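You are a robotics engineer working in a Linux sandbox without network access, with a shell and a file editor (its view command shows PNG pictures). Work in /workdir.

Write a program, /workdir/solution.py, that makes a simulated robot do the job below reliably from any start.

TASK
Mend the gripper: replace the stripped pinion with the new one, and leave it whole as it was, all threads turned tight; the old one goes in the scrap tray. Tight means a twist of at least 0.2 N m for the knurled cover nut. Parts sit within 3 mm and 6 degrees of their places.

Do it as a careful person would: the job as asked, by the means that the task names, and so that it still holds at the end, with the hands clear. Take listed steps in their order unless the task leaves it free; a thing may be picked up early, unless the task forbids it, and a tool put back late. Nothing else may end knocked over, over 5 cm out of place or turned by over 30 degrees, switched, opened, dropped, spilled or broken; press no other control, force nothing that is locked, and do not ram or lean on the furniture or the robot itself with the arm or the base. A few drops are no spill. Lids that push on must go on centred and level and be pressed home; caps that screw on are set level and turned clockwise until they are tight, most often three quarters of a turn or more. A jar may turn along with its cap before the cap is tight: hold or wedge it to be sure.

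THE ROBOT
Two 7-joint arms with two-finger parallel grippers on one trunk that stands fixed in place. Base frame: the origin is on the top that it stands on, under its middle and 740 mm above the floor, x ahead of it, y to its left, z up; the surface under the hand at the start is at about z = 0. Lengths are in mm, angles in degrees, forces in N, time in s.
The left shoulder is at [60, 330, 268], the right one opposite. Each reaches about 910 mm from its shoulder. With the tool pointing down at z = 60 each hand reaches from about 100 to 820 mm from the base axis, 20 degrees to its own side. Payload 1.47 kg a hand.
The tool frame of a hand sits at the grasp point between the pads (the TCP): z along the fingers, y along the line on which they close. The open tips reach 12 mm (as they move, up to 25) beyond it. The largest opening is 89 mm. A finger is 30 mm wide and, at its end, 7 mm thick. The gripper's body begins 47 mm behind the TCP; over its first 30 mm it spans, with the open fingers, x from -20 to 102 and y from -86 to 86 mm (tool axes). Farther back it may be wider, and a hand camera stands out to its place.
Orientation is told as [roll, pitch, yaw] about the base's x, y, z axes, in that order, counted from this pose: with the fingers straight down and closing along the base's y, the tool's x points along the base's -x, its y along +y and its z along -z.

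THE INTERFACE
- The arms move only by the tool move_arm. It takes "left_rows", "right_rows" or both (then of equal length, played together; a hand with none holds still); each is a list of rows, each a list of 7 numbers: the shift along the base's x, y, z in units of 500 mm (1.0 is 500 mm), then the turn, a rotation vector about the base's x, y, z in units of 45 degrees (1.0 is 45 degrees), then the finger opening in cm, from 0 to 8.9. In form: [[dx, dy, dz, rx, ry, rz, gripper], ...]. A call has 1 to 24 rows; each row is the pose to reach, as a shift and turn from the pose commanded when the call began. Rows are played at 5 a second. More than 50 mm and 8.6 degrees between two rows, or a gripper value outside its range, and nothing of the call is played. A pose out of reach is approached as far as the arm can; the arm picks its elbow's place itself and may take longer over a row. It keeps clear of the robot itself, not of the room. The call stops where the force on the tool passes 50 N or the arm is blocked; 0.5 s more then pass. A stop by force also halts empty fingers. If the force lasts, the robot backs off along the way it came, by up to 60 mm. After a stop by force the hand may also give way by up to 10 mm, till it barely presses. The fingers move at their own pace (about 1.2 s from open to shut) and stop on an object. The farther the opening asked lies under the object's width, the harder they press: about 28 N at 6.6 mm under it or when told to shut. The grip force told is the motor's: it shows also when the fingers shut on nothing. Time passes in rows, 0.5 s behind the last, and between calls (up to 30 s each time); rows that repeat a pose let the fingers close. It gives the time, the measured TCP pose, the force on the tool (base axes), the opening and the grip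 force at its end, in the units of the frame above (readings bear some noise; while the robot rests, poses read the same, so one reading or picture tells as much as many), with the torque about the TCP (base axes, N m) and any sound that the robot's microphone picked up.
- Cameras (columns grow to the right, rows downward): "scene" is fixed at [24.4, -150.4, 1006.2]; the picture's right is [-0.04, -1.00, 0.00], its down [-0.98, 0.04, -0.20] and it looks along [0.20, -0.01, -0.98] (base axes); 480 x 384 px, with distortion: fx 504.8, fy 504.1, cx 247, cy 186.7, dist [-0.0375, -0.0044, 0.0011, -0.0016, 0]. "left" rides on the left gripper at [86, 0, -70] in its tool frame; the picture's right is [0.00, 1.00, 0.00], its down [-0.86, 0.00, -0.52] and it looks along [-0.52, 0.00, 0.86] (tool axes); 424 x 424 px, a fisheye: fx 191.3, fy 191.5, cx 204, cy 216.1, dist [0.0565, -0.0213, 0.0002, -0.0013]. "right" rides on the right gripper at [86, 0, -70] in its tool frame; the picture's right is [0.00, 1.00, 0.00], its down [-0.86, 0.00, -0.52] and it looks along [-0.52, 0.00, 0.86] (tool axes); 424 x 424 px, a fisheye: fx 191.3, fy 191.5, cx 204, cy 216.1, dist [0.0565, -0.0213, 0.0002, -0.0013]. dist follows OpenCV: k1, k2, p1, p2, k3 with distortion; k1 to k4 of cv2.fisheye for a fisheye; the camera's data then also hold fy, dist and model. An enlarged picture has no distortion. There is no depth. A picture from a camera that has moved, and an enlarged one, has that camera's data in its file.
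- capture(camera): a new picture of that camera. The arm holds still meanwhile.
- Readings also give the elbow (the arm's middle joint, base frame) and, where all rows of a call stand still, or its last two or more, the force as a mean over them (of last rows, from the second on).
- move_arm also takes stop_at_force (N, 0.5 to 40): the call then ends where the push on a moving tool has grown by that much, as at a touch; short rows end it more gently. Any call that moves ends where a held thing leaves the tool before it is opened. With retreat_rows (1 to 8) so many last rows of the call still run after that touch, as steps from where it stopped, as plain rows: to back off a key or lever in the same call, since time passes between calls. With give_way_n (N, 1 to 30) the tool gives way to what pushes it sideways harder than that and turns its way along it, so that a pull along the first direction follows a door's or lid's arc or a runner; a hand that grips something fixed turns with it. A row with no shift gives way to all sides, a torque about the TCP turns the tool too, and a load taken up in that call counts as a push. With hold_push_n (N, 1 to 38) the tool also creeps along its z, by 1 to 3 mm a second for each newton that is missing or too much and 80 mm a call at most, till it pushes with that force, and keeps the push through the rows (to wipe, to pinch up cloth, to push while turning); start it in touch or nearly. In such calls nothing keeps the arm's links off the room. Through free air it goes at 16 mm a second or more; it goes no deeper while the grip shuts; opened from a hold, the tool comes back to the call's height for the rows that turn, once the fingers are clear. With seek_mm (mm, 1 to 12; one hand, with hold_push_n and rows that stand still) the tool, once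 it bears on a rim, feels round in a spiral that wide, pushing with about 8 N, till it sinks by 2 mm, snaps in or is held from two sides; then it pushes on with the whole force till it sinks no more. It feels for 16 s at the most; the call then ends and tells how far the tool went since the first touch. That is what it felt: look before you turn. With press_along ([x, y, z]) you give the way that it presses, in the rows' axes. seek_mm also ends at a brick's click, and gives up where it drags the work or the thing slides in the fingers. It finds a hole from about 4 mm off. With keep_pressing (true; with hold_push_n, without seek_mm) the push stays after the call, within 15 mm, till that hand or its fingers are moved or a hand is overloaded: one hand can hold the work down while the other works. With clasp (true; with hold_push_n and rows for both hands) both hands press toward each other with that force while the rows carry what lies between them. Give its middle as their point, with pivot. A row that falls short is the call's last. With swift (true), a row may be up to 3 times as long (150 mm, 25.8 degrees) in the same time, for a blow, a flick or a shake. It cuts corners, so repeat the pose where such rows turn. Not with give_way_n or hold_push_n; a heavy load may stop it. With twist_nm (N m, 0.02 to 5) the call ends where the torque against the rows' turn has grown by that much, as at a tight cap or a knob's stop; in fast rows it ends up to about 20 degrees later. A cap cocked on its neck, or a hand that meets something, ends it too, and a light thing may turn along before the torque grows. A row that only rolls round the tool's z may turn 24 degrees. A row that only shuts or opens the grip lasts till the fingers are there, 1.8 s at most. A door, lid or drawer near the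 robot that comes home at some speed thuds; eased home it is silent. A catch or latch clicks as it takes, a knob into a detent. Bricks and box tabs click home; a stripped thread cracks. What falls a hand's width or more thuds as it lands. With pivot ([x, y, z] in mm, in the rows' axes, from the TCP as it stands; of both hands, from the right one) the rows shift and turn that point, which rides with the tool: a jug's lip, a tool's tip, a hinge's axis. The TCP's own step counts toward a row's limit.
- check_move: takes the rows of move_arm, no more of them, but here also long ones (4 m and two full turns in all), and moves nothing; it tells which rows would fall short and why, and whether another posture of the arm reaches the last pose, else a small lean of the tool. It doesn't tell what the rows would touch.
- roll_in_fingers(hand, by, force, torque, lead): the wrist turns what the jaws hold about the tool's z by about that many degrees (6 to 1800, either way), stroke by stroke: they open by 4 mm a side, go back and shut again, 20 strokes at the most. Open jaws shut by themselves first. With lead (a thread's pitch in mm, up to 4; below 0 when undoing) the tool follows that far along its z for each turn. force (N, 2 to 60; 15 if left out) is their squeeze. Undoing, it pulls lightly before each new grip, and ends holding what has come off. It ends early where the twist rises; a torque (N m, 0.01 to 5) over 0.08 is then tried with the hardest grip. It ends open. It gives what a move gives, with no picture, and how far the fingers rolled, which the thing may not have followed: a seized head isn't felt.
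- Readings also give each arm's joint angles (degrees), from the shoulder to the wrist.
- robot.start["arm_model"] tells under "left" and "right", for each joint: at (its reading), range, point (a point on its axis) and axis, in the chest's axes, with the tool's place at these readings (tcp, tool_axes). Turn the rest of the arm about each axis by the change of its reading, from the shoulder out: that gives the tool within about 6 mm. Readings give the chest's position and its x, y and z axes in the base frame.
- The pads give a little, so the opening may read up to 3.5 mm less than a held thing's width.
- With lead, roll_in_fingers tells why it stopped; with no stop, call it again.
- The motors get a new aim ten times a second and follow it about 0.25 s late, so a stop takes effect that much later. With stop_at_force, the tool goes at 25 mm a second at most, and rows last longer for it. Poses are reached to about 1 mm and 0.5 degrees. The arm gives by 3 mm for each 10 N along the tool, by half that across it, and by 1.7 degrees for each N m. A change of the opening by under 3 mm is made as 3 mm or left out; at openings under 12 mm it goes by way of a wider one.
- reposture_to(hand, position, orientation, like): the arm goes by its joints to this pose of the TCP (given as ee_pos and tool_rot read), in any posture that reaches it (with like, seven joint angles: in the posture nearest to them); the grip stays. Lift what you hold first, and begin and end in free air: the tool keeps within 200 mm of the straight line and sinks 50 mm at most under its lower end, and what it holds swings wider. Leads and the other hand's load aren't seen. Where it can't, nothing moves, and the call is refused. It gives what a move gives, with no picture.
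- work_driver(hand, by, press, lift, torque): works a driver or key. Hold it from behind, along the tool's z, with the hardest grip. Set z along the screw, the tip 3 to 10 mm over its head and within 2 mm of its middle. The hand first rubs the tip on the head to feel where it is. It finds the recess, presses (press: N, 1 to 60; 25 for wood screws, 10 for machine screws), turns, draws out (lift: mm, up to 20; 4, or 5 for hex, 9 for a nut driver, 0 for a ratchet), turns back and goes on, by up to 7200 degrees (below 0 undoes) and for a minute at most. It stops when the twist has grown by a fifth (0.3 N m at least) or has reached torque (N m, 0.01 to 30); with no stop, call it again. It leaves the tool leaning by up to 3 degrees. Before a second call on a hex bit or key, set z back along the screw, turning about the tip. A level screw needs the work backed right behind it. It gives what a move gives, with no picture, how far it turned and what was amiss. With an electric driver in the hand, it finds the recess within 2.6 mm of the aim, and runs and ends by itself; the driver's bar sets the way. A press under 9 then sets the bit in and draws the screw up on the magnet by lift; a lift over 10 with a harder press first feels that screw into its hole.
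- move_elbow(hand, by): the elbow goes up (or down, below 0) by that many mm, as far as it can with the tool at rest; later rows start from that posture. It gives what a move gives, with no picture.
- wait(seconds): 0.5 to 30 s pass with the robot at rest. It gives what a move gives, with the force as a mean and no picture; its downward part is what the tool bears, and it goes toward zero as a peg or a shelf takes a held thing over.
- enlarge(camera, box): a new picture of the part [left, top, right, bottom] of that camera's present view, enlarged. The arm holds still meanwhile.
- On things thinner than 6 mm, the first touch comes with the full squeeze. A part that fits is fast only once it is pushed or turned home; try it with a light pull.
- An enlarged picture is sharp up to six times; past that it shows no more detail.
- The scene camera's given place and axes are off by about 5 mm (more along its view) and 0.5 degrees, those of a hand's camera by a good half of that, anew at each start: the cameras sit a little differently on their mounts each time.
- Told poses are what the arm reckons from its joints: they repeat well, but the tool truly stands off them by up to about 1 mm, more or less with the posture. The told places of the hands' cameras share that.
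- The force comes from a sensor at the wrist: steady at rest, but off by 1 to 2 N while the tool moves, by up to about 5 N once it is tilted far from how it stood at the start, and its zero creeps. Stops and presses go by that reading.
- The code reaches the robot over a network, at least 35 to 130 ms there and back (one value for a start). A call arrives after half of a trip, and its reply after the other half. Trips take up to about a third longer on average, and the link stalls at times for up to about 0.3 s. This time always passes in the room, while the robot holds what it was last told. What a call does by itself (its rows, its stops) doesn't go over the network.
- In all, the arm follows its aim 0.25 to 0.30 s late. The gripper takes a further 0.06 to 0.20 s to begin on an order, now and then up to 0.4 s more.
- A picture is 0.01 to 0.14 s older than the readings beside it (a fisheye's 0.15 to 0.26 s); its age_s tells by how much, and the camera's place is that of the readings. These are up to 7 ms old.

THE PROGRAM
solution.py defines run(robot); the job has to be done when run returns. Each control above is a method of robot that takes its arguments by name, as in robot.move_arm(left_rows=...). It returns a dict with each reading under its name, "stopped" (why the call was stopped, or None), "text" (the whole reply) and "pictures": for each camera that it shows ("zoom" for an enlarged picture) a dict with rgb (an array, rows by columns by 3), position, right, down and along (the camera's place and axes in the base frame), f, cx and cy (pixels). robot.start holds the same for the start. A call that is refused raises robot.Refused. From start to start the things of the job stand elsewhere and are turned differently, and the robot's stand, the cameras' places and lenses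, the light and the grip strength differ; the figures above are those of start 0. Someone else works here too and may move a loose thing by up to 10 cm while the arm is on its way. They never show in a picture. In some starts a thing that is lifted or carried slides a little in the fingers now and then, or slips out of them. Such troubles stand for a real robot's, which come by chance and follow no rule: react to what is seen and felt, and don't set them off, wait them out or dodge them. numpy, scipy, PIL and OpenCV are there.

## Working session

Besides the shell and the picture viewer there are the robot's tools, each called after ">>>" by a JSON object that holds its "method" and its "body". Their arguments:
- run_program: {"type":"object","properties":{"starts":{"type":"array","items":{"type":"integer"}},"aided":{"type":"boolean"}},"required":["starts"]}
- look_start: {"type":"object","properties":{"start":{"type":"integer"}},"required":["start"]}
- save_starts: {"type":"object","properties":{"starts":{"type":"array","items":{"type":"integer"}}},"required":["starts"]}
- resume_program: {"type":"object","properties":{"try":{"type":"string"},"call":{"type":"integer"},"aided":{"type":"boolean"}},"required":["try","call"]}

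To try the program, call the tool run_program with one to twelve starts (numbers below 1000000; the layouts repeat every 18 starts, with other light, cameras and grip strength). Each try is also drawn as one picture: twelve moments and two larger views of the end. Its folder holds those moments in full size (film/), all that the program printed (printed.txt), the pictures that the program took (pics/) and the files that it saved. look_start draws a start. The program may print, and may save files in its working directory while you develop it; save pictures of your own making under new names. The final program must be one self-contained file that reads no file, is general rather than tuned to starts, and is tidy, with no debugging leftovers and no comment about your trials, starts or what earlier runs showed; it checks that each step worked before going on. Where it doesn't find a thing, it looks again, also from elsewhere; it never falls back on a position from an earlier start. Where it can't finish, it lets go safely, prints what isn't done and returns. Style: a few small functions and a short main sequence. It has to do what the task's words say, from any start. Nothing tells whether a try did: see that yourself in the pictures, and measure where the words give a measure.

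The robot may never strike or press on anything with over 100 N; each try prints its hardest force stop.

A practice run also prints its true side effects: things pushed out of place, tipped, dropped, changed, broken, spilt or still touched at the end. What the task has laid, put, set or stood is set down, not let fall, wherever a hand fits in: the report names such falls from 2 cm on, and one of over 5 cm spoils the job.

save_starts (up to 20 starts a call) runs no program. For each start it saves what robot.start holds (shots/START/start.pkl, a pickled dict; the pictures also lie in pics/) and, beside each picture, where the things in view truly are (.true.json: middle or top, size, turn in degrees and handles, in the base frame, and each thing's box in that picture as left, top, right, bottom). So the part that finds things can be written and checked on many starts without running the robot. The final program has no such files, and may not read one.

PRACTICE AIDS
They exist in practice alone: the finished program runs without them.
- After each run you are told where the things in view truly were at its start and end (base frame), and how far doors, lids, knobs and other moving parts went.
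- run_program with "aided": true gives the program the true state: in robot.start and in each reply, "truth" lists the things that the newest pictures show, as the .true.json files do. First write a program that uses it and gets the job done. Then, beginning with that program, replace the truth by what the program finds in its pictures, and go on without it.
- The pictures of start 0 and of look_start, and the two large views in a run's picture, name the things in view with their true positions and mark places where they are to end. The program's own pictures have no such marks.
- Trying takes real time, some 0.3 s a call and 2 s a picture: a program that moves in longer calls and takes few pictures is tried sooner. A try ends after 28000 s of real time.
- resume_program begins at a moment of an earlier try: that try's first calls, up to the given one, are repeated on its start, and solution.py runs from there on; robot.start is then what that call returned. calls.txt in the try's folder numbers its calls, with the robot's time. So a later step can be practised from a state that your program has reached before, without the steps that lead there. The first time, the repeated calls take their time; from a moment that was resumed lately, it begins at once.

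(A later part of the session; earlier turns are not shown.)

```bash
cd /workdir/runs; for s in 140 130 132 129 133 134 135 137 138 141 127 136; do echo "== $s"; grep -E "STEP fit_new|SITS|TWIST|SLIPPED|NOTICED|LYING|Refused|passed its limit|blocked|Traceback|BEARS" 039_start$s/log.txt | cut -c1-170; cat 039_start$s/printed.txt | head -20; done 2>&1 | head -230
```

```text
== 140
NOTICED new pinion None [ 128.04 -234.22   26.  ]
==== STEP fit_new_pinion
NOTICED new pinion [ 116.42 -211.06   26.  ] [  61.44 -194.02   26.  ]
SITS new pinion across 0.77 along -1.42
SITS cover across 0.19 along -0.19
BEARS in the stroke from 0.36
TWIST idle 0.01 gripped 0.03
SITS nut across 0.65 along -0.01
BEARS in the stroke from 0.85
TWIST idle 0.0 gripped 0.0
SITS nut across 0.76 along -0.8
== 130
NOTICED new pinion None [ 404.65 -411.94   26.  ]
==== STEP fit_new_pinion
SITS new pinion across 0.42 along -1.82
SLIPPED cover [404.7 169.6  59.  150.4   0. ]
SITS cover across 0.22 along -0.63
BEARS in the stroke from 0.22
TWIST idle -0.01 gripped -0.03
TWIST idle -0.01 gripped -0.01
SITS nut across 0.45 along -0.98
BEARS in the stroke from 0.86
TWIST idle -0.01 gripped -0.01
SITS nut across 0.51 along 0.2
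== 132
NOTICED new pinion None [140.4  -55.14  26.  ]
==== STEP fit_new_pinion
SITS new pinion across 0.58 along -1.84
SITS cover across 0.17 along -0.44
BEARS in the stroke from 0.16
TWIST idle 0.0 gripped 0.0
SITS nut across 0.43 along -1.14
BEARS in the stroke from 0.85
TWIST idle -0.01 gripped 0.02
SITS nut across 0.48 along -0.26
== 129
NOTICED new pinion None [ 167.37 -174.09   26.  ]
SLIPPED cover [455.6 -68.8 137.4 130.3   0. ]
LYING lie020 cover centre [ 427.55 -120.38   58.75] tilt 75.89 axis [0.97 0.01 0.24] yaw 90.76 low 0.0 shares [0.34 0.6  0.94 0.98] [ -713.26 -1127.77  -688.63] 
==== STEP fit_new_pinion
SITS new pinion across 0.61 along -1.78
SITS cover across 0.25 along -0.16
BEARS in the stroke from 0.85
TWIST idle -0.01 gripped 0.04
SITS nut across 0.77 along 0.0
BEARS in the stroke from 0.85
TWIST idle 0.0 gripped 0.03
SITS nut across 0.36 along 0.22
the cover slipped out of the fingers
== 133
NOTICED new pinion None [ 347.23 -257.76   26.  ]
==== STEP fit_new_pinion
SITS new pinion across 0.79 along -2.07
SITS cover across 0.2 along -0.62
BEARS in the stroke from 0.85
TWIST idle -0.03 gripped 0.0
SITS nut across 0.63 along -0.65
BEARS in the stroke from 0.86
TWIST idle -0.03 gripped -0.07
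SITS nut across 0.66 along -0.35
== 134
NOTICED new pinion None [ 212.9  -204.44   26.  ]
==== STEP fit_new_pinion
SITS new pinion across 2.82 along -5.33
LYING lie028 new pinion centre [255.49 -30.57  88.51] tilt 3.72 axis [ 0.04 -0.05  1.  ] yaw 21.06 low 74.38 shares [0.66 0.77 0.65 0.76] [-325.25 -306.15 -312.43] 
SLIPPED new pinion [ 176.1 -211.1   50.4   90.2   -0. ]
SITS new pinion across 0.41 along -1.66
SITS cover across 0.36 along -0.51
BEARS in the stroke from 0.85
TWIST idle 0.01 gripped -0.03
SITS nut across 0.22 along -0.8
BEARS in the stroke from 0.85
TWIST idle 0.02 gripped 0.03
SITS nut across 0.41 along -1.17
the new pinion slipped out of the fingers
== 135
NOTICED new pinion None [ 274.84 -153.66   26.  ]
NOTICED new pinion [ 274.84 -153.66   26.  ] [ 278.2  -131.79   26.  ]
==== STEP fit_new_pinion
SITS new pinion across 0.11 along -1.37
SITS cover across 0.31 along -0.65
BEARS in the stroke from 0.85
TWIST idle 0.0 gripped -0.04
SITS nut across 0.47 along -0.85
BEARS in the stroke from 0.85
TWIST idle 0.0 gripped -0.04
SITS nut across 0.35 along -0.55
== 137
NOTICED new pinion None [ 328.   -226.79   26.  ]
==== STEP fit_new_pinion
SITS new pinion across 0.28 along -1.21
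SITS cover across 0.37 along -0.16
BEARS in the stroke from 0.85
TWIST idle 0.01 gripped 0.02
SITS nut across 0.35 along -0.56
BEARS in the stroke from 0.85
TWIST idle 0.01 gripped 0.04
SITS nut across 0.41 along -0.04
== 138
NOTICED new pinion None [ 277.09 -260.49   26.  ]
SLIPPED nut [302.8 -30.6 134.  278.4   0. ]
==== STEP fit_new_pinion
SITS new pinion across 0.74 along -2.95
SITS cover across 0.43 along -0.41
BEARS in the stroke from 0.85
TWIST idle -0.01 gripped 0.04
SITS nut across 0.11 along -1.61
BEARS in the stroke from 0.85
TWIST idle 0.01 gripped 0.0
SITS nut across 0.23 along -1.49
the nut slipped out of the fingers
== 141
NOTICED new pinion None [ 324.47 -225.65   26.  ]
SLIPPED nut [ 105.6 -122.9   70.3  149.3    0. ]
SLIPPED nut [ 291.  -155.7   77.2  118.4   -0. ]
NOTICED nut [ 291.  -155.7   15. ] [ 351.97 -150.15   15.  ]
LYING lie022 nut centre [ 351.65 -149.25    8.62] tilt 174.93 axis [-0.06 -0.06 -1.  ] yaw -72.39 low -0.0 shares [0.83 0.85 0.83 0.88] [-233.4  -205.52 -272.8 ] 
LYING lie023 nut centre [ 351.87 -149.33    8.69] tilt 174.6 axis [-0.08 -0.06 -1.  ] yaw -161.86 low -0.0 shares [0.84 0.84 0.83 0.88] [-234.23 -206.87 -271.78] 
SLIPPED nut [ 144.6 -196.7   75.   167.8   31.5]
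LYING lie025 nut centre [ 249.7  -264.44    8.71] tilt 174.42 axis [ 0.07  0.07 -1.  ] yaw 125.95 low -0.0 shares [0.82 0.84 0.85 0.84] [-228.57 -198.76 -272.39] 
NOTICED nut [ 174.92 -209.52   15.  ] [ 154.47 -202.65   15.  ]
==== STEP fit_new_pinion
SITS new pinion across 0.32 along -1.08
SITS cover across 0.41 along 0.48
BEARS in the stroke from 0.86
TWIST idle 0.0 gripped -0.02
SITS nut across 0.28 along -0.87
NOTICED nut [ 175.14 -208.72   15.  ] [ 156.27 -271.05   15.  ]
BEARS in the stroke from 0.85
TWIST idle 0.01 gripped 0.01
SITS nut across 0.51 along -0.24
the nut slipped out of the fingers
the nut slipped out of the fingers
the nut slipped out of the fingers
== 127
NOTICED new pinion None [ 427.51 -304.59   26.  ]
SLIPPED nut [257.5  19.3 131.5 277.1   0. ]
SLIPPED nut [190.4 -49.3  73.4 113.   -0. ]
NOTICED nut [190.4 -49.3  15. ] [218.51  30.41  15.  ]
LYING lie020 nut centre [217.78  32.71   8.72] tilt 174.48 axis [-0.08 -0.05 -1.  ] yaw 100.98 low -0.0 shares [0.84 0.84 0.84 0.9 ] [-208.54 -173.46 -256.98] 
SLIPPED cover [309.   59.6 184.1  94.5  -0. ]
LYING lie037 cover centre [304.81  11.28 101.27] tilt 33.37 axis [ 0.   -0.55  0.84] yaw -90.13 low 79.48 shares [0.91 0.78 0.93 0.93] [-2442.21 -2295.64 -2403.12] 
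==== STEP fit_new_pinion
SITS new pinion across 0.59 along -1.5
SLIPPED cover [ 260.8 -129.    71.7   85.1    0. ]
NOTICED cover [ 260.8 -129.    20. ] [ 252.63 -149.71   20.  ]
SITS cover across 0.31 along -0.29
BEARS in the stroke from 0.85
TWIST idle 0.0 gripped -0.04
SITS nut across 0.14 along -0.75
BEARS in the stroke from 0.85
TWIST idle 0.01 gripped 0.04
SITS nut across 0.28 along -0.64
the nut slipped out of the fingers
the nut slipped out of the fingers
the cover slipped out of the fingers
the cover slipped out of the fingers
== 136
NOTICED new pinion None [ 290.47 -207.34   26.  ]
SLIPPED nut [ 147.6 -168.4   44.8  105.2   -0. ]
==== STEP fit_new_pinion
SITS new pinion across 0.91 along -2.0
SLIPPED cover [ 441.  -170.8   72.5  137.7    0. ]
NOTICED cover [ 441.  -170.8   20. ] [ 462.97 -166.84   20.  ]
SITS cover across 0.52 along -0.59
BEARS in the stroke from 0.86
TWIST idle -0.01 gripped 0.01
SITS nut across 0.62 along -0.59
BEARS in the stroke from 0.85
TWIST idle -0.02 gripped -0.02
SITS nut across 0.26 along -1.49
the nut slipped out of the fingers
the cover slipped out of the fingers
```

View /workdir/runs/039_start136/film.png

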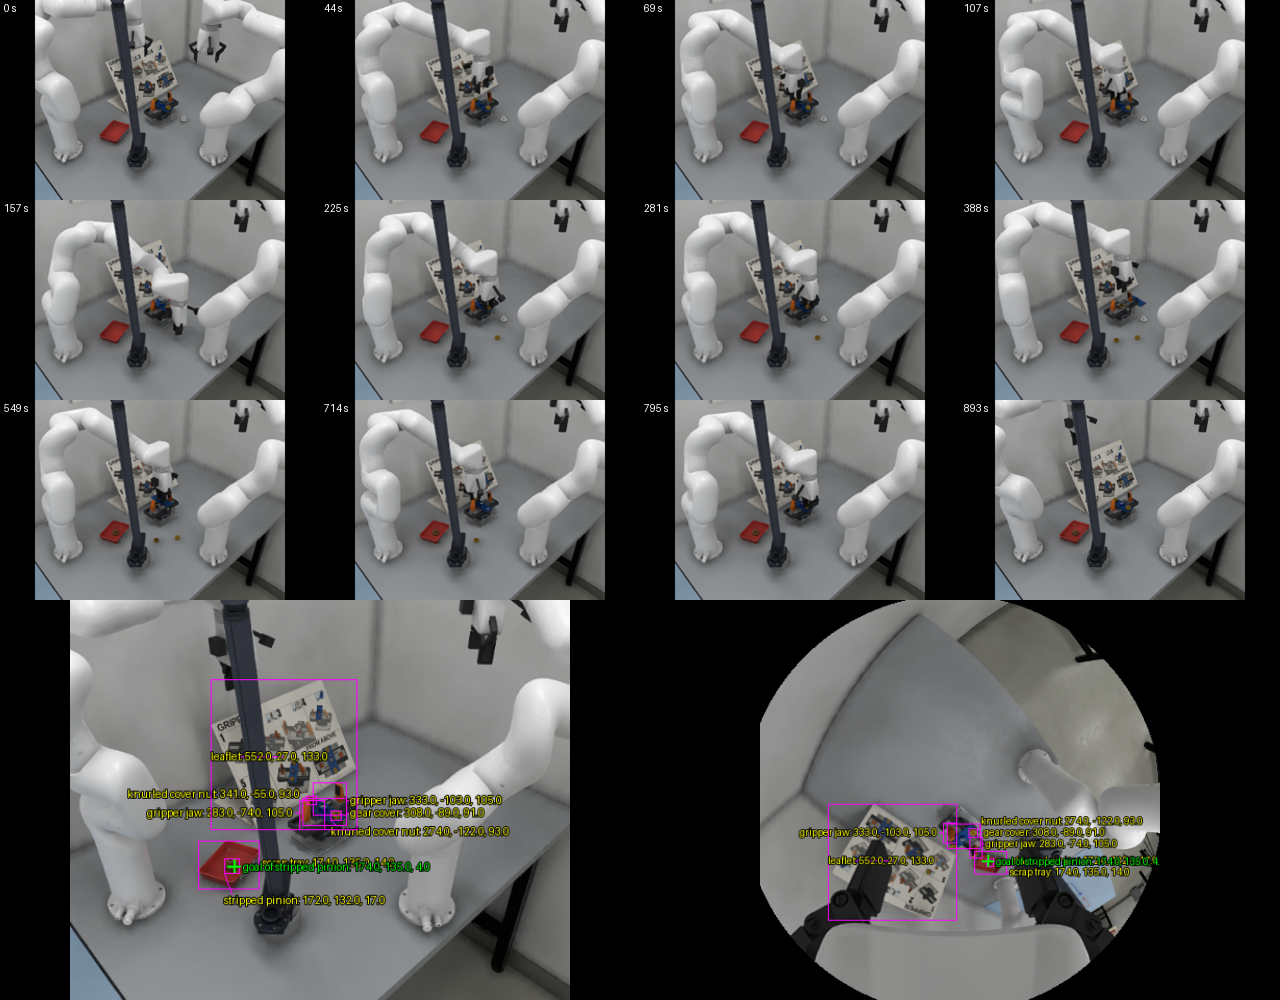

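```bash
cd /workdir/runs; for s in 140 130 132 129 133 134 135 137 138 141 127 136; do echo "== $s"; grep -A1 -E "^TWIST" 039_start$s/log.txt | grep -v '^--' | sed -E 's/F=\[[^]]*\]//; s/J=\[[^]]*\]//; s/E=\[[^]]*\]//' | cut -c1-330; done 2>&1 | head -80
```

```text
== 140
TWIST idle 0.01 gripped 0.03
  [578 l n12 o0 {'twist_nm': 0.2}] t=734.2 [209.2, -229.6, 115.7] r=[0.1, -0.1, 109.1] w=25.7 g=24.8  Tz=-0.04  j7=7.9  stopped in row 2 (left hand): the torque grew by the amount asked; the commanded pose is now the measured one
TWIST idle 0.0 gripped 0.0
  [693 l n12 o0 {'twist_nm': 0.22}] t=888.2 [302.6, -229.3, 115.8] r=[0.0, 0.0, -1.0] w=25.7 g=25.4  Tz=-0.13  j7=-100.3  stopped in row 5 (left hand): the torque grew by the amount asked; the commanded pose is now the measured one
== 130
TWIST idle -0.01 gripped -0.03
  [649 l n12 o0 {'twist_nm': 0.24}] t=794.7 [157.9, -230.1, 115.1] r=[0.0, 0.2, 100.6] w=25.6 g=23.1  Tz=0.03  j7=12.2 
TWIST idle -0.01 gripped -0.01
  [661 l n12 o0 {'twist_nm': 0.22}] t=809.5 [157.8, -230.0, 115.7] r=[-0.1, 0.3, 119.0] w=25.6 g=22.5  Tz=-0.06  j7=29.4  stopped in row 9 (left hand): the torque grew by the amount asked; the commanded pose is now the measured one
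TWIST idle -0.01 gripped -0.01
  [774 l n12 o0 {'twist_nm': 0.22}] t=971.1 [251.8, -230.0, 115.7] r=[-0.3, -0.3, -17.2] w=25.6 g=23.5  Tz=-0.06  j7=-108.5  stopped in row 7 (left hand): the torque grew by the amount asked; the commanded pose is now the measured one
== 132
TWIST idle 0.0 gripped 0.0
  [543 l n12 o0 {'twist_nm': 0.22}] t=668.5 [157.8, -179.8, 115.4] r=[0.0, 0.2, 130.9] w=25.6 g=27.5  Tz=-0.16  j7=38.7  stopped in row 3 (left hand): the torque grew by the amount asked; the commanded pose is now the measured one
TWIST idle -0.01 gripped 0.02
  [655 l n12 o0 {'twist_nm': 0.19}] t=832.2 [252.9, -180.1, 115.7] r=[-0.4, -0.3, 0.5] w=25.6 g=27.5  Tz=-0.15  j7=-89.7  stopped in row 3 (left hand): the torque grew by the amount asked; the commanded pose is now the measured one
== 129
TWIST idle -0.01 gripped 0.04
  [580 l n12 o0 {'twist_nm': 0.17}] t=755.6 [308.1, -129.9, 115.2] r=[-0.3, -0.1, 10.6] w=25.6 g=27.8  Tz=-0.19  j7=-97.4  stopped in row 3 (left hand): the torque grew by the amount asked; the commanded pose is now the measured one
TWIST idle 0.0 gripped 0.03
  [693 l n12 o0 {'twist_nm': 0.19}] t=914.0 [402.0, -130.0, 115.5] r=[0.0, 0.2, 24.3] w=26.0 g=28.2  Tz=-0.13  j7=-90.6  stopped in row 2 (left hand): the torque grew by the amount asked; the commanded pose is now the measured one
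== 133
TWIST idle -0.03 gripped 0.0
  [493 l n12 o0 {'twist_nm': 0.19}] t=666.1 [208.6, -29.9, 115.6] r=[-0.1, 0.2, 8.8] w=25.6 g=27.6  Tz=-0.12  j7=-105.2  stopped in row 3 (left hand): the torque grew by the amount asked; the commanded pose is now the measured one
TWIST idle -0.03 gripped -0.07
  [604 l n12 o0 {'twist_nm': 0.26}] t=814.5 [301.6, -29.9, 116.2] r=[-0.2, 0.3, 13.7] w=25.6 g=27.7  Tz=-0.09  j7=-109.0  stopped in row 4 (left hand): the torque grew by the amount asked; the commanded pose is now the measured one
== 134
TWIST idle 0.01 gripped -0.03
  [593 l n12 o0 {'twist_nm': 0.26}] t=818.1 [208.0, -30.0, 115.7] r=[-0.2, 0.1, 8.0] w=25.5 g=27.9  Tz=-0.11  j7=-108.3  stopped in row 3 (left hand): the torque grew by the amount asked; the commanded pose is now the measured one
TWIST idle 0.02 gripped 0.03
  [705 l n12 o0 {'twist_nm': 0.21}] t=985.6 [302.1, -30.2, 115.2] r=[0.0, 0.0, 17.2] w=25.5 g=28.3  Tz=-0.09  j7=-104.8  stopped in row 3 (left hand): the torque grew by the amount asked; the commanded pose is now the measured one
== 135
TWIST idle 0.0 gripped -0.04
  [467 l n12 o0 {'twist_nm': 0.26}] t=627.9 [301.9, -29.7, 116.1] r=[-0.4, 0.1, -13.5] w=25.6 g=27.4  Tz=-0.05  j7=-136.2  stopped in row 10 (left hand): the torque grew by the amount asked; the commanded pose is now the measured one
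TWIST idle 0.0 gripped -0.04
  [580 l n12 o0 {'twist_nm': 0.26}] t=780.1 [208.1, -29.8, 115.2] r=[0.0, 0.3, -12.9] w=25.6 g=27.9  Tz=-0.07  j7=-125.8  stopped in row 8 (left hand): the torque grew by the amount asked; the commanded pose is now the measured one
== 137
TWIST idle 0.01 gripped 0.02
  [462 l n12 o0 {'twist_nm': 0.21}] t=596.5 [302.2, -29.8, 115.7] r=[0.0, 0.0, 21.2] w=26.0 g=27.9  Tz=-0.13  j7=-101.0  stopped in row 2 (left hand): the torque grew by the amount asked; the commanded pose is now the measured one
TWIST idle 0.01 gripped 0.04
  [575 l n12 o0 {'twist_nm': 0.19}] t=750.2 [208.0, -30.1, 115.6] r=[0.0, 0.2, -5.5] w=25.5 g=27.5  Tz=-0.11  j7=-119.7  stopped in row 6 (left hand): the torque grew by the amount asked; the commanded pose is now the measured one
== 138
TWIST idle -0.01 gripped 0.04
  [484 l n12 o0 {'twist_nm': 0.17}] t=627.0 [208.5, -30.0, 115.8] r=[-0.1, 0.1, 11.4] w=26.0 g=22.3  Tz=-0.15  j7=-103.9  stopped in row 2 (left hand): the torque grew by the amount asked; the commanded pose is now the measured one
TWIST idle 0.01 gripped 0.0
  [598 l n12 o0 {'twist_nm': 0.23}] t=783.2 [302.4, -30.7, 115.0] r=[0.0, 0.2, -17.0] w=25.5 g=23.3  Tz=-0.09  j7=-138.9  stopped in row 12 (left hand): the torque grew by the amount asked; the commanded pose is now the measured one
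== 141
TWIST idle 0.0 gripped -0.02
  [823 l n12 o0 {'twist_nm': 0.24}] t=1045.9 [209.6, -30.1, 115.9] r=[-0.1, 0.3, -5.4] w=25.5 g=26.9  Tz=-0.04  j7=-120.2  stopped in row 5 (left hand): the torque grew by the amount asked; the commanded pose is now the measured one
TWIST idle 0.01 gripped 0.01
  [985 l n12 o0 {'twist_nm': 0.22}] t=1266.5 [302.2, -29.9, 115.7] r=[-0.1, 0.2, 10.3] w=25.5 g=27.4  Tz=-0.12  j7=-112.2  stopped in row 4 (left hand): the torque grew by the amount asked; the commanded pose is now the measured one
== 127
TWIST idle 0.0 gripped -0.04
  [841 l n12 o0 {'twist_nm': 0.26}] t=1067.6 [257.9, 19.3, 115.2] r=[-0.2, 0.3, 10.8] w=25.5 g=28.2  Tz=-0.05  j7=-114.1  stopped in row 4 (left hand): the torque grew by the amount asked; the commanded pose is now the measured one
TWIST idle 0.01 gripped 0.04
  [953 l n12 o0 {'twist_nm': 0.19}] t=1213.2 [351.4, 19.1, 115.9] r=[-0.2, 0.0, 32.4] w=25.5 g=28.6  Tz=-0.1  j7=-100.2  stopped in row 2 (left hand): the torque grew by the amount asked; the commanded pose is now the measured one
== 136
TWIST idle -0.01 gripped 0.01
  [531 l n12 o0 {'twist_nm': 0.2}] t=713.9 [341.4, -54.7, 115.4] r=[-0.2, 0.2, 19.1] w=25.6 g=22.1  Tz=-0.02  j7=-104.3  stopped in row 3 (left hand): the torque grew by the amount asked; the commanded pose is now the measured one
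TWIST idle -0.02 gripped -0.02
  [644 l n12 o0 {'twist_nm': 0.22}] t=873.0 [274.8, -121.5, 115.6] r=[-0.1, 0.2, -25.4] w=25.6 g=22.0  Tz=-0.07  j7=-137.8  stopped in row 11 (left hand): the torque grew by the amount asked; the commanded pose is now the measured one
```

```bash
cd /workdir/dev; cat src/b_see.py
```

```text
# ---------------------------------------------------------------- pictures

def camera_axes(pic):
    return np.column_stack([pic['right'], pic['down'], pic['along']])


def remounted(pic, mount):
    """The picture with its camera shifted and turned by the six numbers of mount, in its own axes."""
    axes = camera_axes(pic)
    right, down, along = (axes @ Rotation.from_rotvec(mount[3:], degrees=True).as_matrix()).T
    return dict(pic, position=pic['position'] + axes @ mount[:3], right=right, down=down, along=along)


def project(pic, points):
    """Column and row at which the picture shows points of the base frame."""
    x, y, z = np.moveaxis((points - pic['position']) @ camera_axes(pic), -1, 0)
    k = pic.get('dist')
    if pic.get('model') == 'fisheye':
        radius = np.hypot(x, y) + 1e-9
        angle = np.arctan2(radius, z)
        scale = angle * np.polyval([*k[::-1], 1], angle ** 2) / radius
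        x, y = x * scale, y * scale
    else:
        x, y = x / np.maximum(z, 1), y / np.maximum(z, 1)
        if k is not None:
            r2 = np.minimum(x * x + y * y, 1)
            scale = np.polyval([k[4], k[1], k[0], 1], r2)
            x, y = (x * scale + 2 * k[2] * x * y + k[3] * (r2 + 2 * x * x),
                    y * scale + 2 * k[3] * x * y + k[2] * (r2 + 2 * y * y))
    return np.stack([pic['cx'] + pic['f'] * x, pic['cy'] + pic.get('fy', pic['f']) * y], axis=-1)


def sample(image, pixels):
    """The image's values at a two-dimensional array of pixels; NaN outside it."""
    return cv2.remap(image, pixels.astype(np.float32), None, cv2.INTER_LINEAR, borderValue=(np.nan,) * 4)


def log_colour(pic, blur):
    return np.log(cv2.GaussianBlur(pic['rgb'].astype(np.float32), (0, 0), blur) + 10)


def pixels_per_mm(pic, place):
    return pic['f'] / np.linalg.norm(place - pic['position'])


def commonest(tints):
    warmth = np.nan_to_num(tints.sum(axis=1), nan=9)
    counts, edges = np.histogram(warmth, 160, (-0.4, 0.4))
    near = abs(warmth - edges[gaussian_filter1d(counts, 2).argmax()]) < 0.02
    return np.median(tints[near], axis=0) if near.any() else np.zeros(2)


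class TopView:
    """A picture laid on a level plane, its colours counted from the table's as this view or another shows it."""

    def __init__(self, pic, centre, half=500, cell=2.0, table=None):
        self.points, self.cell, self.eye = grid(centre, half, cell), cell, pic['position']
        colour = sample(log_colour(pic, 0.7), project(pic, self.points))
        sight = self.points - self.eye
        colour[sight @ pic['along'] < 0.45 * np.linalg.norm(sight, axis=-1)] = np.nan
        tint = colour[..., :2] - colour[..., 1:]
        self.table = commonest(tint.reshape(-1, 2)) if table is None else table
        self.tint = tint - self.table

    def cells(self, points):
        """Column and row at which the view shows points off its plane."""
        sight, corner = points - self.eye, self.points[0, 0]
        return (self.eye + sight * (corner - self.eye)[2] / sight[..., 2:] - corner)[..., 1::-1] / self.cell

    def silhouette(self, pieces):
        """The mask of convex pieces, each given by its corners."""
        canvas = np.zeros(self.points.shape[:2], np.uint8)
        for corners in pieces:
            cv2.fillConvexPoly(canvas, cv2.convexHull((16 * self.cells(corners)).astype(np.int32)), 1, shift=4)
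        return canvas

    def in_sight(self, boxes, down_to):
        """The cells that the picture shows, with none of the boxes on the line of sight down to that height."""
        sight = self.points[::3, ::3] - self.eye
        ends = self.eye + sight * (down_to - self.eye[2]) / sight[..., 2:]
        cells = in_sight(self.eye, ends.reshape(-1, 3), boxes).reshape(sight.shape[:2])
        return cv2.resize(cells.astype(np.uint8), self.points.shape[:2]) & np.isfinite(self.tint[..., 0])

    def mask(self, tint):
        return ((self.tint > tint[0]) & (self.tint < tint[1])).all(axis=-1)

    def hulls(self, tint, thinnest=8):
        """The convex outlines of the patches of that tint, the largest first."""
        size = round(thinnest / self.cell) | 1
        brush = cv2.getStructuringElement(cv2.MORPH_ELLIPSE, (size, size))
        mask = cv2.morphologyEx(self.mask(tint).astype(np.uint8), cv2.MORPH_OPEN, brush)
        contours = cv2.findContours(mask, cv2.RETR_EXTERNAL, cv2.CHAIN_APPROX_SIMPLE)[0]
        hulls = [cv2.convexHull(contour)[:, 0] for contour in sorted(contours, key=cv2.contourArea, reverse=True)]
        return [self.points[hull[:, 1], hull[:, 0], :2].astype(np.float32) for hull in hulls]

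    def patches(self, tint, half, least, most):
        """Poses, with y along the long side, of the patches of that tint whose size is within these factors."""
        found = []
        for hull in self.hulls(tint):
            middle, sides, angle = cv2.minAreaRect(hull)
            factors = np.sort(sides) / 2 / half[:2]
            if least < factors.min() and factors.max() < most:
                found.append(level([*middle, self.points[0, 0, 2]], angle + 90 * (sides[0] > sides[1])))
        return found


def spot_gearbox(pic, centre):
    """Rough pose of the closed gearbox: two nuts at their distance with the cover between them."""
    view = TopView(pic, at_height(centre, COVER_TOP))
    covered = view.points[view.mask(COVER.tint)]
    nuts = [pose.place for pose in view.patches(NUT.tint, NUT.half, 0.5, 1.6)]
    for a, b in combinations(nuts, 2):
        middle = (a + b) / 2
        if abs(span(a, b) - 2 * STUD_OFFSET) < 10 and (span(covered, middle) < 25).sum() * view.cell ** 2 > 700:
            return level(middle, heading(b - a) + 90)
    return None


def spot_tray(pic, centre):
    view = TopView(pic, at_height(centre, 2 * TRAY_HALF[2] - 4))
    for pose in view.patches(TRAY_TINT, TRAY_HALF, 0.85, 1.25):
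        return Box(level(at_height(pose.place, TRAY_HALF[2]), pose.yaw), TRAY_HALF)
    return None


def spot_leaflet(pic, centre):
    """The standing leaflet, from the straight edge of its sheet that rests on the table and faces the camera."""
    feet = []
    for hull in TopView(pic, at_height(centre, 0), half=600).hulls(PAPER_TINT)[:1]:
        for gaze in any_yaw(at_height(pic['position'], 0), 1):
            back, along, _ = gaze.inverse()(np.pad(hull, ((0, 0), (0, 1)))).T
            ends = along[back < back.min() + 12]
            if back.min() > 50 and abs(np.ptp(ends) - 2 * LEAFLET_HALF[1]) < 50:
                middle = [back.min() + 3, (ends.min() + ends.max()) / 2, 0]
                feet.append((back.min() + np.ptp(ends), gaze * level(middle)))
    if not feet:
        return None
    foot = max(feet, key=lambda foot: foot[0])[1]
    return Box(foot * leaning(LEAFLET_LEAN) * level([LEAFLET_HALF[0], 0, LEAFLET_HALF[2]]), LEAFLET_HALF)


def image_normals(pic, outline, pose):
    """Unit vectors across the outline's edges as they lie in the picture."""
    points, across = outline[:, 0], outline[:, 1]
    along = project(pic, pose(points + 0.1 * np.cross(across, UP))) - project(pic, pose(points))
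    return along[:, ::-1] * [1, -1] / np.linalg.norm(along, axis=1, keepdims=True)


def best_match(pic, outline, poses, shifts, blur):
    """Of all poses and shifts, the one at which the outline lies best on edges, and how well (up to 1)."""
    pixels = max(0.8, blur * pixels_per_mm(pic, poses[0].place))
    down, right = np.gradient(log_colour(pic, pixels) * pixels, axis=(0, 1))
    best = (-1.0, poses[0])
    for pose in poses:
        at = project(pic, pose(outline[:, 0]) + shifts[:, None])
        gx, gy = sample(right, at), sample(down, at)
        nx, ny = image_normals(pic, outline, pose).T[..., None]
        across, along = np.linalg.norm(gx * nx + gy * ny, axis=-1), np.linalg.norm(gy * nx - gx * ny, axis=-1)
        scores = np.nan_to_num((across - along) / (across + along + 0.03)).mean(axis=1)
        if scores.max() > best[0]:
            best = (scores.max(), Pose(pose.place + shifts[scores.argmax()], pose.turn))
    return best[1], best[0]


def edge_pixels(pic, outline, pose, band):
    """For each point of the outline, the pixel of the sharpest edge within the band and its weight."""
    offsets = np.linspace(-band - 0.3, band + 0.3, 41)
    at = project(pic, pose(outline[:, None, 0] + outline[:, None, 1] * offsets[:, None]))
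    profiles = gaussian_filter1d(sample(log_colour(pic, 1.0), at), 1.5, axis=1, order=1)
    contrast = np.nan_to_num(np.linalg.norm(profiles, axis=-1)) / (offsets[1] - offsets[0])
    peak = (contrast * (abs(offsets) <= band)).argmax(axis=1)
    rows = np.arange(len(outline))
    strength = contrast[rows, peak]
    crest = (strength >= contrast[rows, peak - 1]) & (strength >= contrast[rows, peak + 1])
    return at[rows, peak], crest * strength / (strength + 0.1)


def misses(pic, outline, pose, edges):
    """How far, in mm, each point of the outline lies from its edge in the picture."""
    pixels, weights = edges
    error = (project(pic, pose(outline[:, 0])) - pixels) * image_normals(pic, outline, pose)
    return error.sum(axis=1) * weights / pixels_per_mm(pic, pose.place)


def fit_outline(pic, outline, pose, doubt):
    """The pose near the given one that fits the edges; doubt is how far its x, y, z and yaw may be off."""
    def moved(change):
        return Pose(pose.place + change[:3], turned(change[3]) * pose.turn)

    def residuals(change, edges):
        return np.append(np.arcsinh(misses(pic, outline, moved(change), edges) / 0.08), change / doubt)

    change = np.zeros(4)
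    for band in (1.2, 0.7, 0.45):
        change = least_squares(residuals, change, args=(edge_pixels(pic, outline, moved(change), band),)).x
    return moved(change)


def in_sight(eye, points, boxes):
    """Which of the points no box hides from a camera at that place."""
    probes = points + (eye - points) * np.linspace(0, 0.9, 60)[:, None, None]
    return np.all([box.distance(probes).min(axis=0) > 0 for box in boxes], axis=0) & np.ones(len(points), bool)


def measure(pic, kind, guess, reach, depth=0.0, swing=0.0, hiders=()):
    """A part's pose and how well it fits, sought within reach (level), depth (in height) and swing (in yaw)."""
    core = Box(guess * level(kind.solids[-1][0]), 0.9 * np.array(kind.solids[-1][1]))
    outline = kind.outline[in_sight(pic['position'], guess(kind.outline[:, 0]), [core, *hiders])]
    sight = guess.place - pic['position']
    step = max(0.6, reach / 12)
    heights = np.linspace(-depth, depth, 1 + 2 * int(np.ceil(depth / 2)))
    shifts = (grid(np.zeros(3), reach, step).reshape(-1, 1, 3) + heights[:, None] * sight / sight[2]).reshape(-1, 3)
    yaws = np.linspace(-swing, swing, 1 + 2 * int(np.ceil(swing * kind.half[1] / 50)))
    pose, _ = best_match(pic, outline, [guess * level(np.zeros(3), yaw) for yaw in yaws], shifts, step / 2)
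    pose = fit_outline(pic, outline, pose, np.array([3, 3, 3 if depth else 0.001, 3 if swing else 0.001]))
    pose, score = best_match(pic, outline, [pose], np.zeros((1, 3)), 0.25)
    dev_fit(pic, kind, guess, pose, score, outline, dict(reach=reach, depth=depth, swing=swing, hiders=hiders))  #DEV
    return pose, score


def densest(views, masks, size, places):
    """Of the places, the one at which the views' masks show most of a thing of that size; None if they show little."""
    places = np.resize(places, (len(places) // 100 + 1, 100, 3))
    blurred = [cv2.GaussianBlur(mask.astype(np.float32), (0, 0), size / 4 / views[0].cell) for mask in masks]
    votes = np.nan_to_num([sample(mask, view.cells(places)).ravel() for view, mask in zip(views, blurred)])
    best = np.sqrt(votes).sum(axis=0).argmax()
    dev_log('DENSEST', places.reshape(-1, 3)[best], votes[:, best])  #DEV
    return places.reshape(-1, 3)[best] if np.sort(votes[:, best])[-2] > 0.25 else None


def lying_pose(views, masks, hiders, kind, centre, floor):
    """The pose, any way up and near the centre, in which a part best covers the views' masks; None if none does."""
    def pose(numbers):
        turn = Rotation.from_euler('ZYZ', numbers[3:], degrees=True)
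        free = Pose(centre + numbers[:3] - turn.apply(kind.bulk[0]), turn)
        return level(max(floor - kind.lowest(free), 0) * UP) * free

    def overlaps(pose):
        """For each view, how many cells of the part lie on the mask and how many are in sight beside it."""
        corners = [pose(piece) for piece in kind.pieces]
        shapes = [view.silhouette(corners) for view in views]
        return np.array([[cv2.countNonZero(a & b) for a, b in zip(shapes, cells)] for cells in (masks, blanks)])

    def misfit(numbers):
        guess = pose(numbers)
        hits, misses = overlaps(guess)
        oddness = min(kind.lowest(guess) - floor, 5) + min(guess.tilt, 100) / 40
        return (0.45 * misses - 0.55 * hits).mean() * views[0].cell ** 2 + 0.1 * kind.half[1] * oddness

    blanks = [(view.in_sight(hiders, centre[2]) & (mask == 0)).astype(np.uint8) for view, mask in zip(views, masks)]
    shifts = [(-0.9 * kind.half[1], 0.9 * kind.half[1])] * 3
    fits = [differential_evolution(misfit, [*shifts, (-200, 200), tilts, (-100, 100)],
                                   maxiter=80, popsize=10, tol=0.002, polish=False, seed=1)
            for tilts in ((-10, 45), (45, 135), (135, 190))]
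    best = pose(min(fits, key=lambda fit: fit.fun).x)
    hits, misses = overlaps(best)
    dev_lying(views, masks, kind, best, hits / (hits + misses + 1), centre, floor, hiders, [fit.fun for fit in fits])  #DEV
    return best if (hits > 1.5 * misses + 500).sum() > 1 else None


def calibrate(pics, rough):
    """The hand camera's true mounting and the gearbox's pose, from views of it at several yaws."""
    fits = [measure(pic, CLOSED, rough, reach=10, depth=6, swing=2) for pic in pics]
    views = [(pic, edge_pixels(pic, CLOSED.outline, pose, 0.5))
             for pic, (pose, score) in zip(pics, fits) if score > GOOD_FIT]
    if len(views) < 3:
        raise Trouble('the gearbox does not show clearly from close by')

    def gearbox(numbers):
        return level(rough.place + [*numbers[6:8], 0], rough.yaw + numbers[8])

    def residuals(numbers, scale):
        errors = [misses(remounted(pic, numbers[:6]), CLOSED.outline, gearbox(numbers), edges) for pic, edges in views]
        return np.append(np.arcsinh(np.concatenate(errors) / scale), numbers[:6] / [2, 2, 2, 0.2, 0.2, 0.2])

    numbers = np.zeros(9)
    for scale in (2.0, 0.25):
        numbers = least_squares(residuals, numbers, args=(scale,)).x
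    return numbers[:6], gearbox(numbers)
```

```bash
cd /workdir/runs; ls 039_start138 | grep -v -E '^(fit|wide|lie)'; ls /workdir/dev/exp; ls -d 0[0-3]* | sed 's/_start.*//' | uniq -c | tr '\n' ' '; grep -B22 -A3 "^TWIST" 039_start138/log.txt | sed -E 's/F=\[[^]]*\]//; s/J=\[[^]]*\]//; s/E=\[[^]]*\]//' | cut -c1-200 | tail -28; tail -30 039_start138/calls.txt
```

```text
calls.txt
film
film.png
log.txt
pics
printed.txt
solution.py
gripforce.py
lib.py
near.py
nut1.py
seek1.py
seek2.py
seek3.py
twist.py
twist2.py
twist3.py
weak1.py
weak2.py
      1 002       1 003       1 004       1 005       1 006       1 007       3 008       3 009      12 010       4 011       1 012       1 013       1 014      12 015       4 016       1 017       1 018       1 019       1 020       1 021       1 022       1 023       4 024       8 025       1 026      12 027       1 028       1 029       2 030       1 031       2 032       2 033       2 034       2 035       6 036       6 037      12 038      12 039   [487 l n2 o36 ] t=630.1 [208.1, -29.7, 165.7] r=[-0.2, 0.1, 11.6] w=35.6 g=0.0  Tz=-0.01  j7=-105.8 
--
  [568 l n1 o0 ] t=736.5 [301.5, -31.0, 117.7] r=[0.1, 0.2, -81.6] w=26.0 g=22.5  Tz=0.01  j7=156.2 
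  [569 l n14 o0 {'twist_nm': 0.13}] t=740.0 [302.2, -30.7, 116.6] r=[0.2, 0.2, -30.7] w=26.0 g=22.4  Tz=0.03  j7=-152.2 
  [570 l n1 o36 ] t=741.2 [302.2, -30.7, 116.6] r=[0.3, 0.2, -30.7] w=35.6 g=0.1  Tz=0.01  j7=-152.2 
  [572 l n14 o36 ] t=744.8 [302.0, -30.6, 116.9] r=[0.3, 0.2, -81.3] w=35.6 g=0.1  Tz=0.01  j7=156.7 
  [573 l n1 o36 ] t=745.6 [302.1, -30.7, 117.0] r=[-0.1, -0.1, -81.5] w=35.6 g=0.1  Tz=0.01  j7=155.7 
  [575 l n1 o0 ] t=747.0 [301.9, -30.7, 117.1] r=[-0.2, -0.1, -81.5] w=26.0 g=23.5  Tz=-0.01  j7=155.7 
  [576 l n1 o0 ] t=747.9 [301.9, -30.8, 117.1] r=[-0.1, 0.1, -81.5] w=26.0 g=22.9  Tz=0.01  j7=156.0 
  [577 l n14 o0 {'twist_nm': 0.13}] t=751.4 [301.8, -30.6, 116.2] r=[0.2, 0.2, -30.6] w=26.0 g=23.2  Tz=-0.01  j7=-152.1 
  [578 l n1 o36 ] t=752.6 [301.8, -30.6, 116.2] r=[0.2, 0.2, -30.6] w=35.6 g=0.0  Tz=0.01  j7=-152.1 
  [580 l n14 o36 ] t=756.1 [301.9, -30.8, 116.5] r=[0.1, 0.0, -81.4] w=35.6 g=0.0  Tz=0.0  j7=156.3 
  [581 l n1 o36 ] t=756.9 [302.0, -30.6, 116.6] r=[0.1, 0.0, -81.6] w=35.6 g=0.1  Tz=0.0  j7=156.0 
  [583 l n1 o0 ] t=758.1 [301.6, -30.7, 116.6] r=[0.0, 0.1, -81.6] w=25.5 g=22.9  Tz=-0.02  j7=155.9 
  [584 l n1 o0 ] t=759.0 [301.7, -30.7, 116.5] r=[0.0, 0.1, -81.6] w=25.5 g=23.0  Tz=-0.03  j7=156.0 
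  [585 l n14 o0 {'twist_nm': 0.13}] t=762.8 [302.3, -30.6, 115.5] r=[0.2, 0.3, -3.0] w=25.5 g=22.2  Tz=-0.09  j7=-124.8  stopped in row 14 (left hand): the torque grew by the amount asked; the command
BEARS in the stroke from 0.85
  [587 l n1 o36 ] t=765.0 [302.3, -30.6, 115.4] r=[0.2, 0.3, -2.8] w=35.6 g=0.2  Tz=0.01  j7=-124.6 
  [589 l n12 o36 ] t=768.1 [302.0, -30.5, 115.6] r=[0.4, 0.3, -81.5] w=35.6 g=0.0  Tz=0.0  j7=156.8 
  [590 l n1 o36 ] t=768.9 [302.0, -30.4, 115.4] r=[-0.1, 0.1, -81.7] w=35.6 g=0.0  Tz=0.01  j7=155.8 
  [592 l n1 o0 ] t=770.1 [301.7, -30.3, 115.5] r=[-0.1, 0.1, -81.7] w=26.0 g=22.6  Tz=-0.03  j7=155.8 
  [593 l n11 o0 {'twist_nm': 0.4}] t=774.6 [302.2, -30.2, 115.0] r=[0.1, 0.2, 23.8] w=26.0 g=23.3  Tz=0.22  j7=-98.3 
  [594 l n1 o36 ] t=775.8 [302.4, -30.7, 115.5] r=[-0.2, 0.0, 23.4] w=36.1 g=0.1  Tz=0.01  j7=-98.6 
  [596 l n1 o0 ] t=778.0 [302.3, -30.2, 115.3] r=[-0.1, 0.0, 23.5] w=26.0 g=22.8  Tz=0.03  j7=-98.6 
TWIST idle 0.01 gripped 0.0
  [598 l n12 o0 {'twist_nm': 0.23}] t=783.2 [302.4, -30.7, 115.0] r=[0.0, 0.2, -17.0] w=25.5 g=23.3  Tz=-0.09  j7=-138.9  stopped in row 12 (left hand): the torque grew by the amount asked; the comman
  [600 l n1 o36 ] t=785.2 [302.4, -30.7, 114.9] r=[-0.1, 0.2, -16.8] w=35.6 g=0.0  Tz=0.01  j7=-138.7 
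  [601 l n2 o36 ] t=786.2 [302.2, -30.5, 165.5] r=[-0.1, 0.0, -16.8] w=35.6 g=0.0  Tz=0.0  j7=-142.3 
590 768.9 s move_arm
591 768.9 s check_move
592 770.1 s move_arm
593 774.6 s move_arm
594 775.8 s move_arm
595 776.8 s wait
596 778.0 s move_arm
597 779.1 s wait
598 783.2 s move_arm
599 784.2 s wait
600 785.2 s move_arm
601 786.2 s move_arm
602 787.3 s wait
603 787.3 s enlarge
604 787.6 s check_move
605 787.7 s check_move
606 792.7 s move_arm
607 794.1 s reposture_to
608 794.1 s check_move
609 795.0 s move_arm
610 796.0 s wait
611 796.0 s capture
612 797.2 s move_arm
613 797.5 s check_move
614 797.6 s check_move
615 803.0 s move_arm
616 803.0 s check_move
617 807.2 s move_arm
618 807.3 s check_move
619 808.1 s move_arm
```

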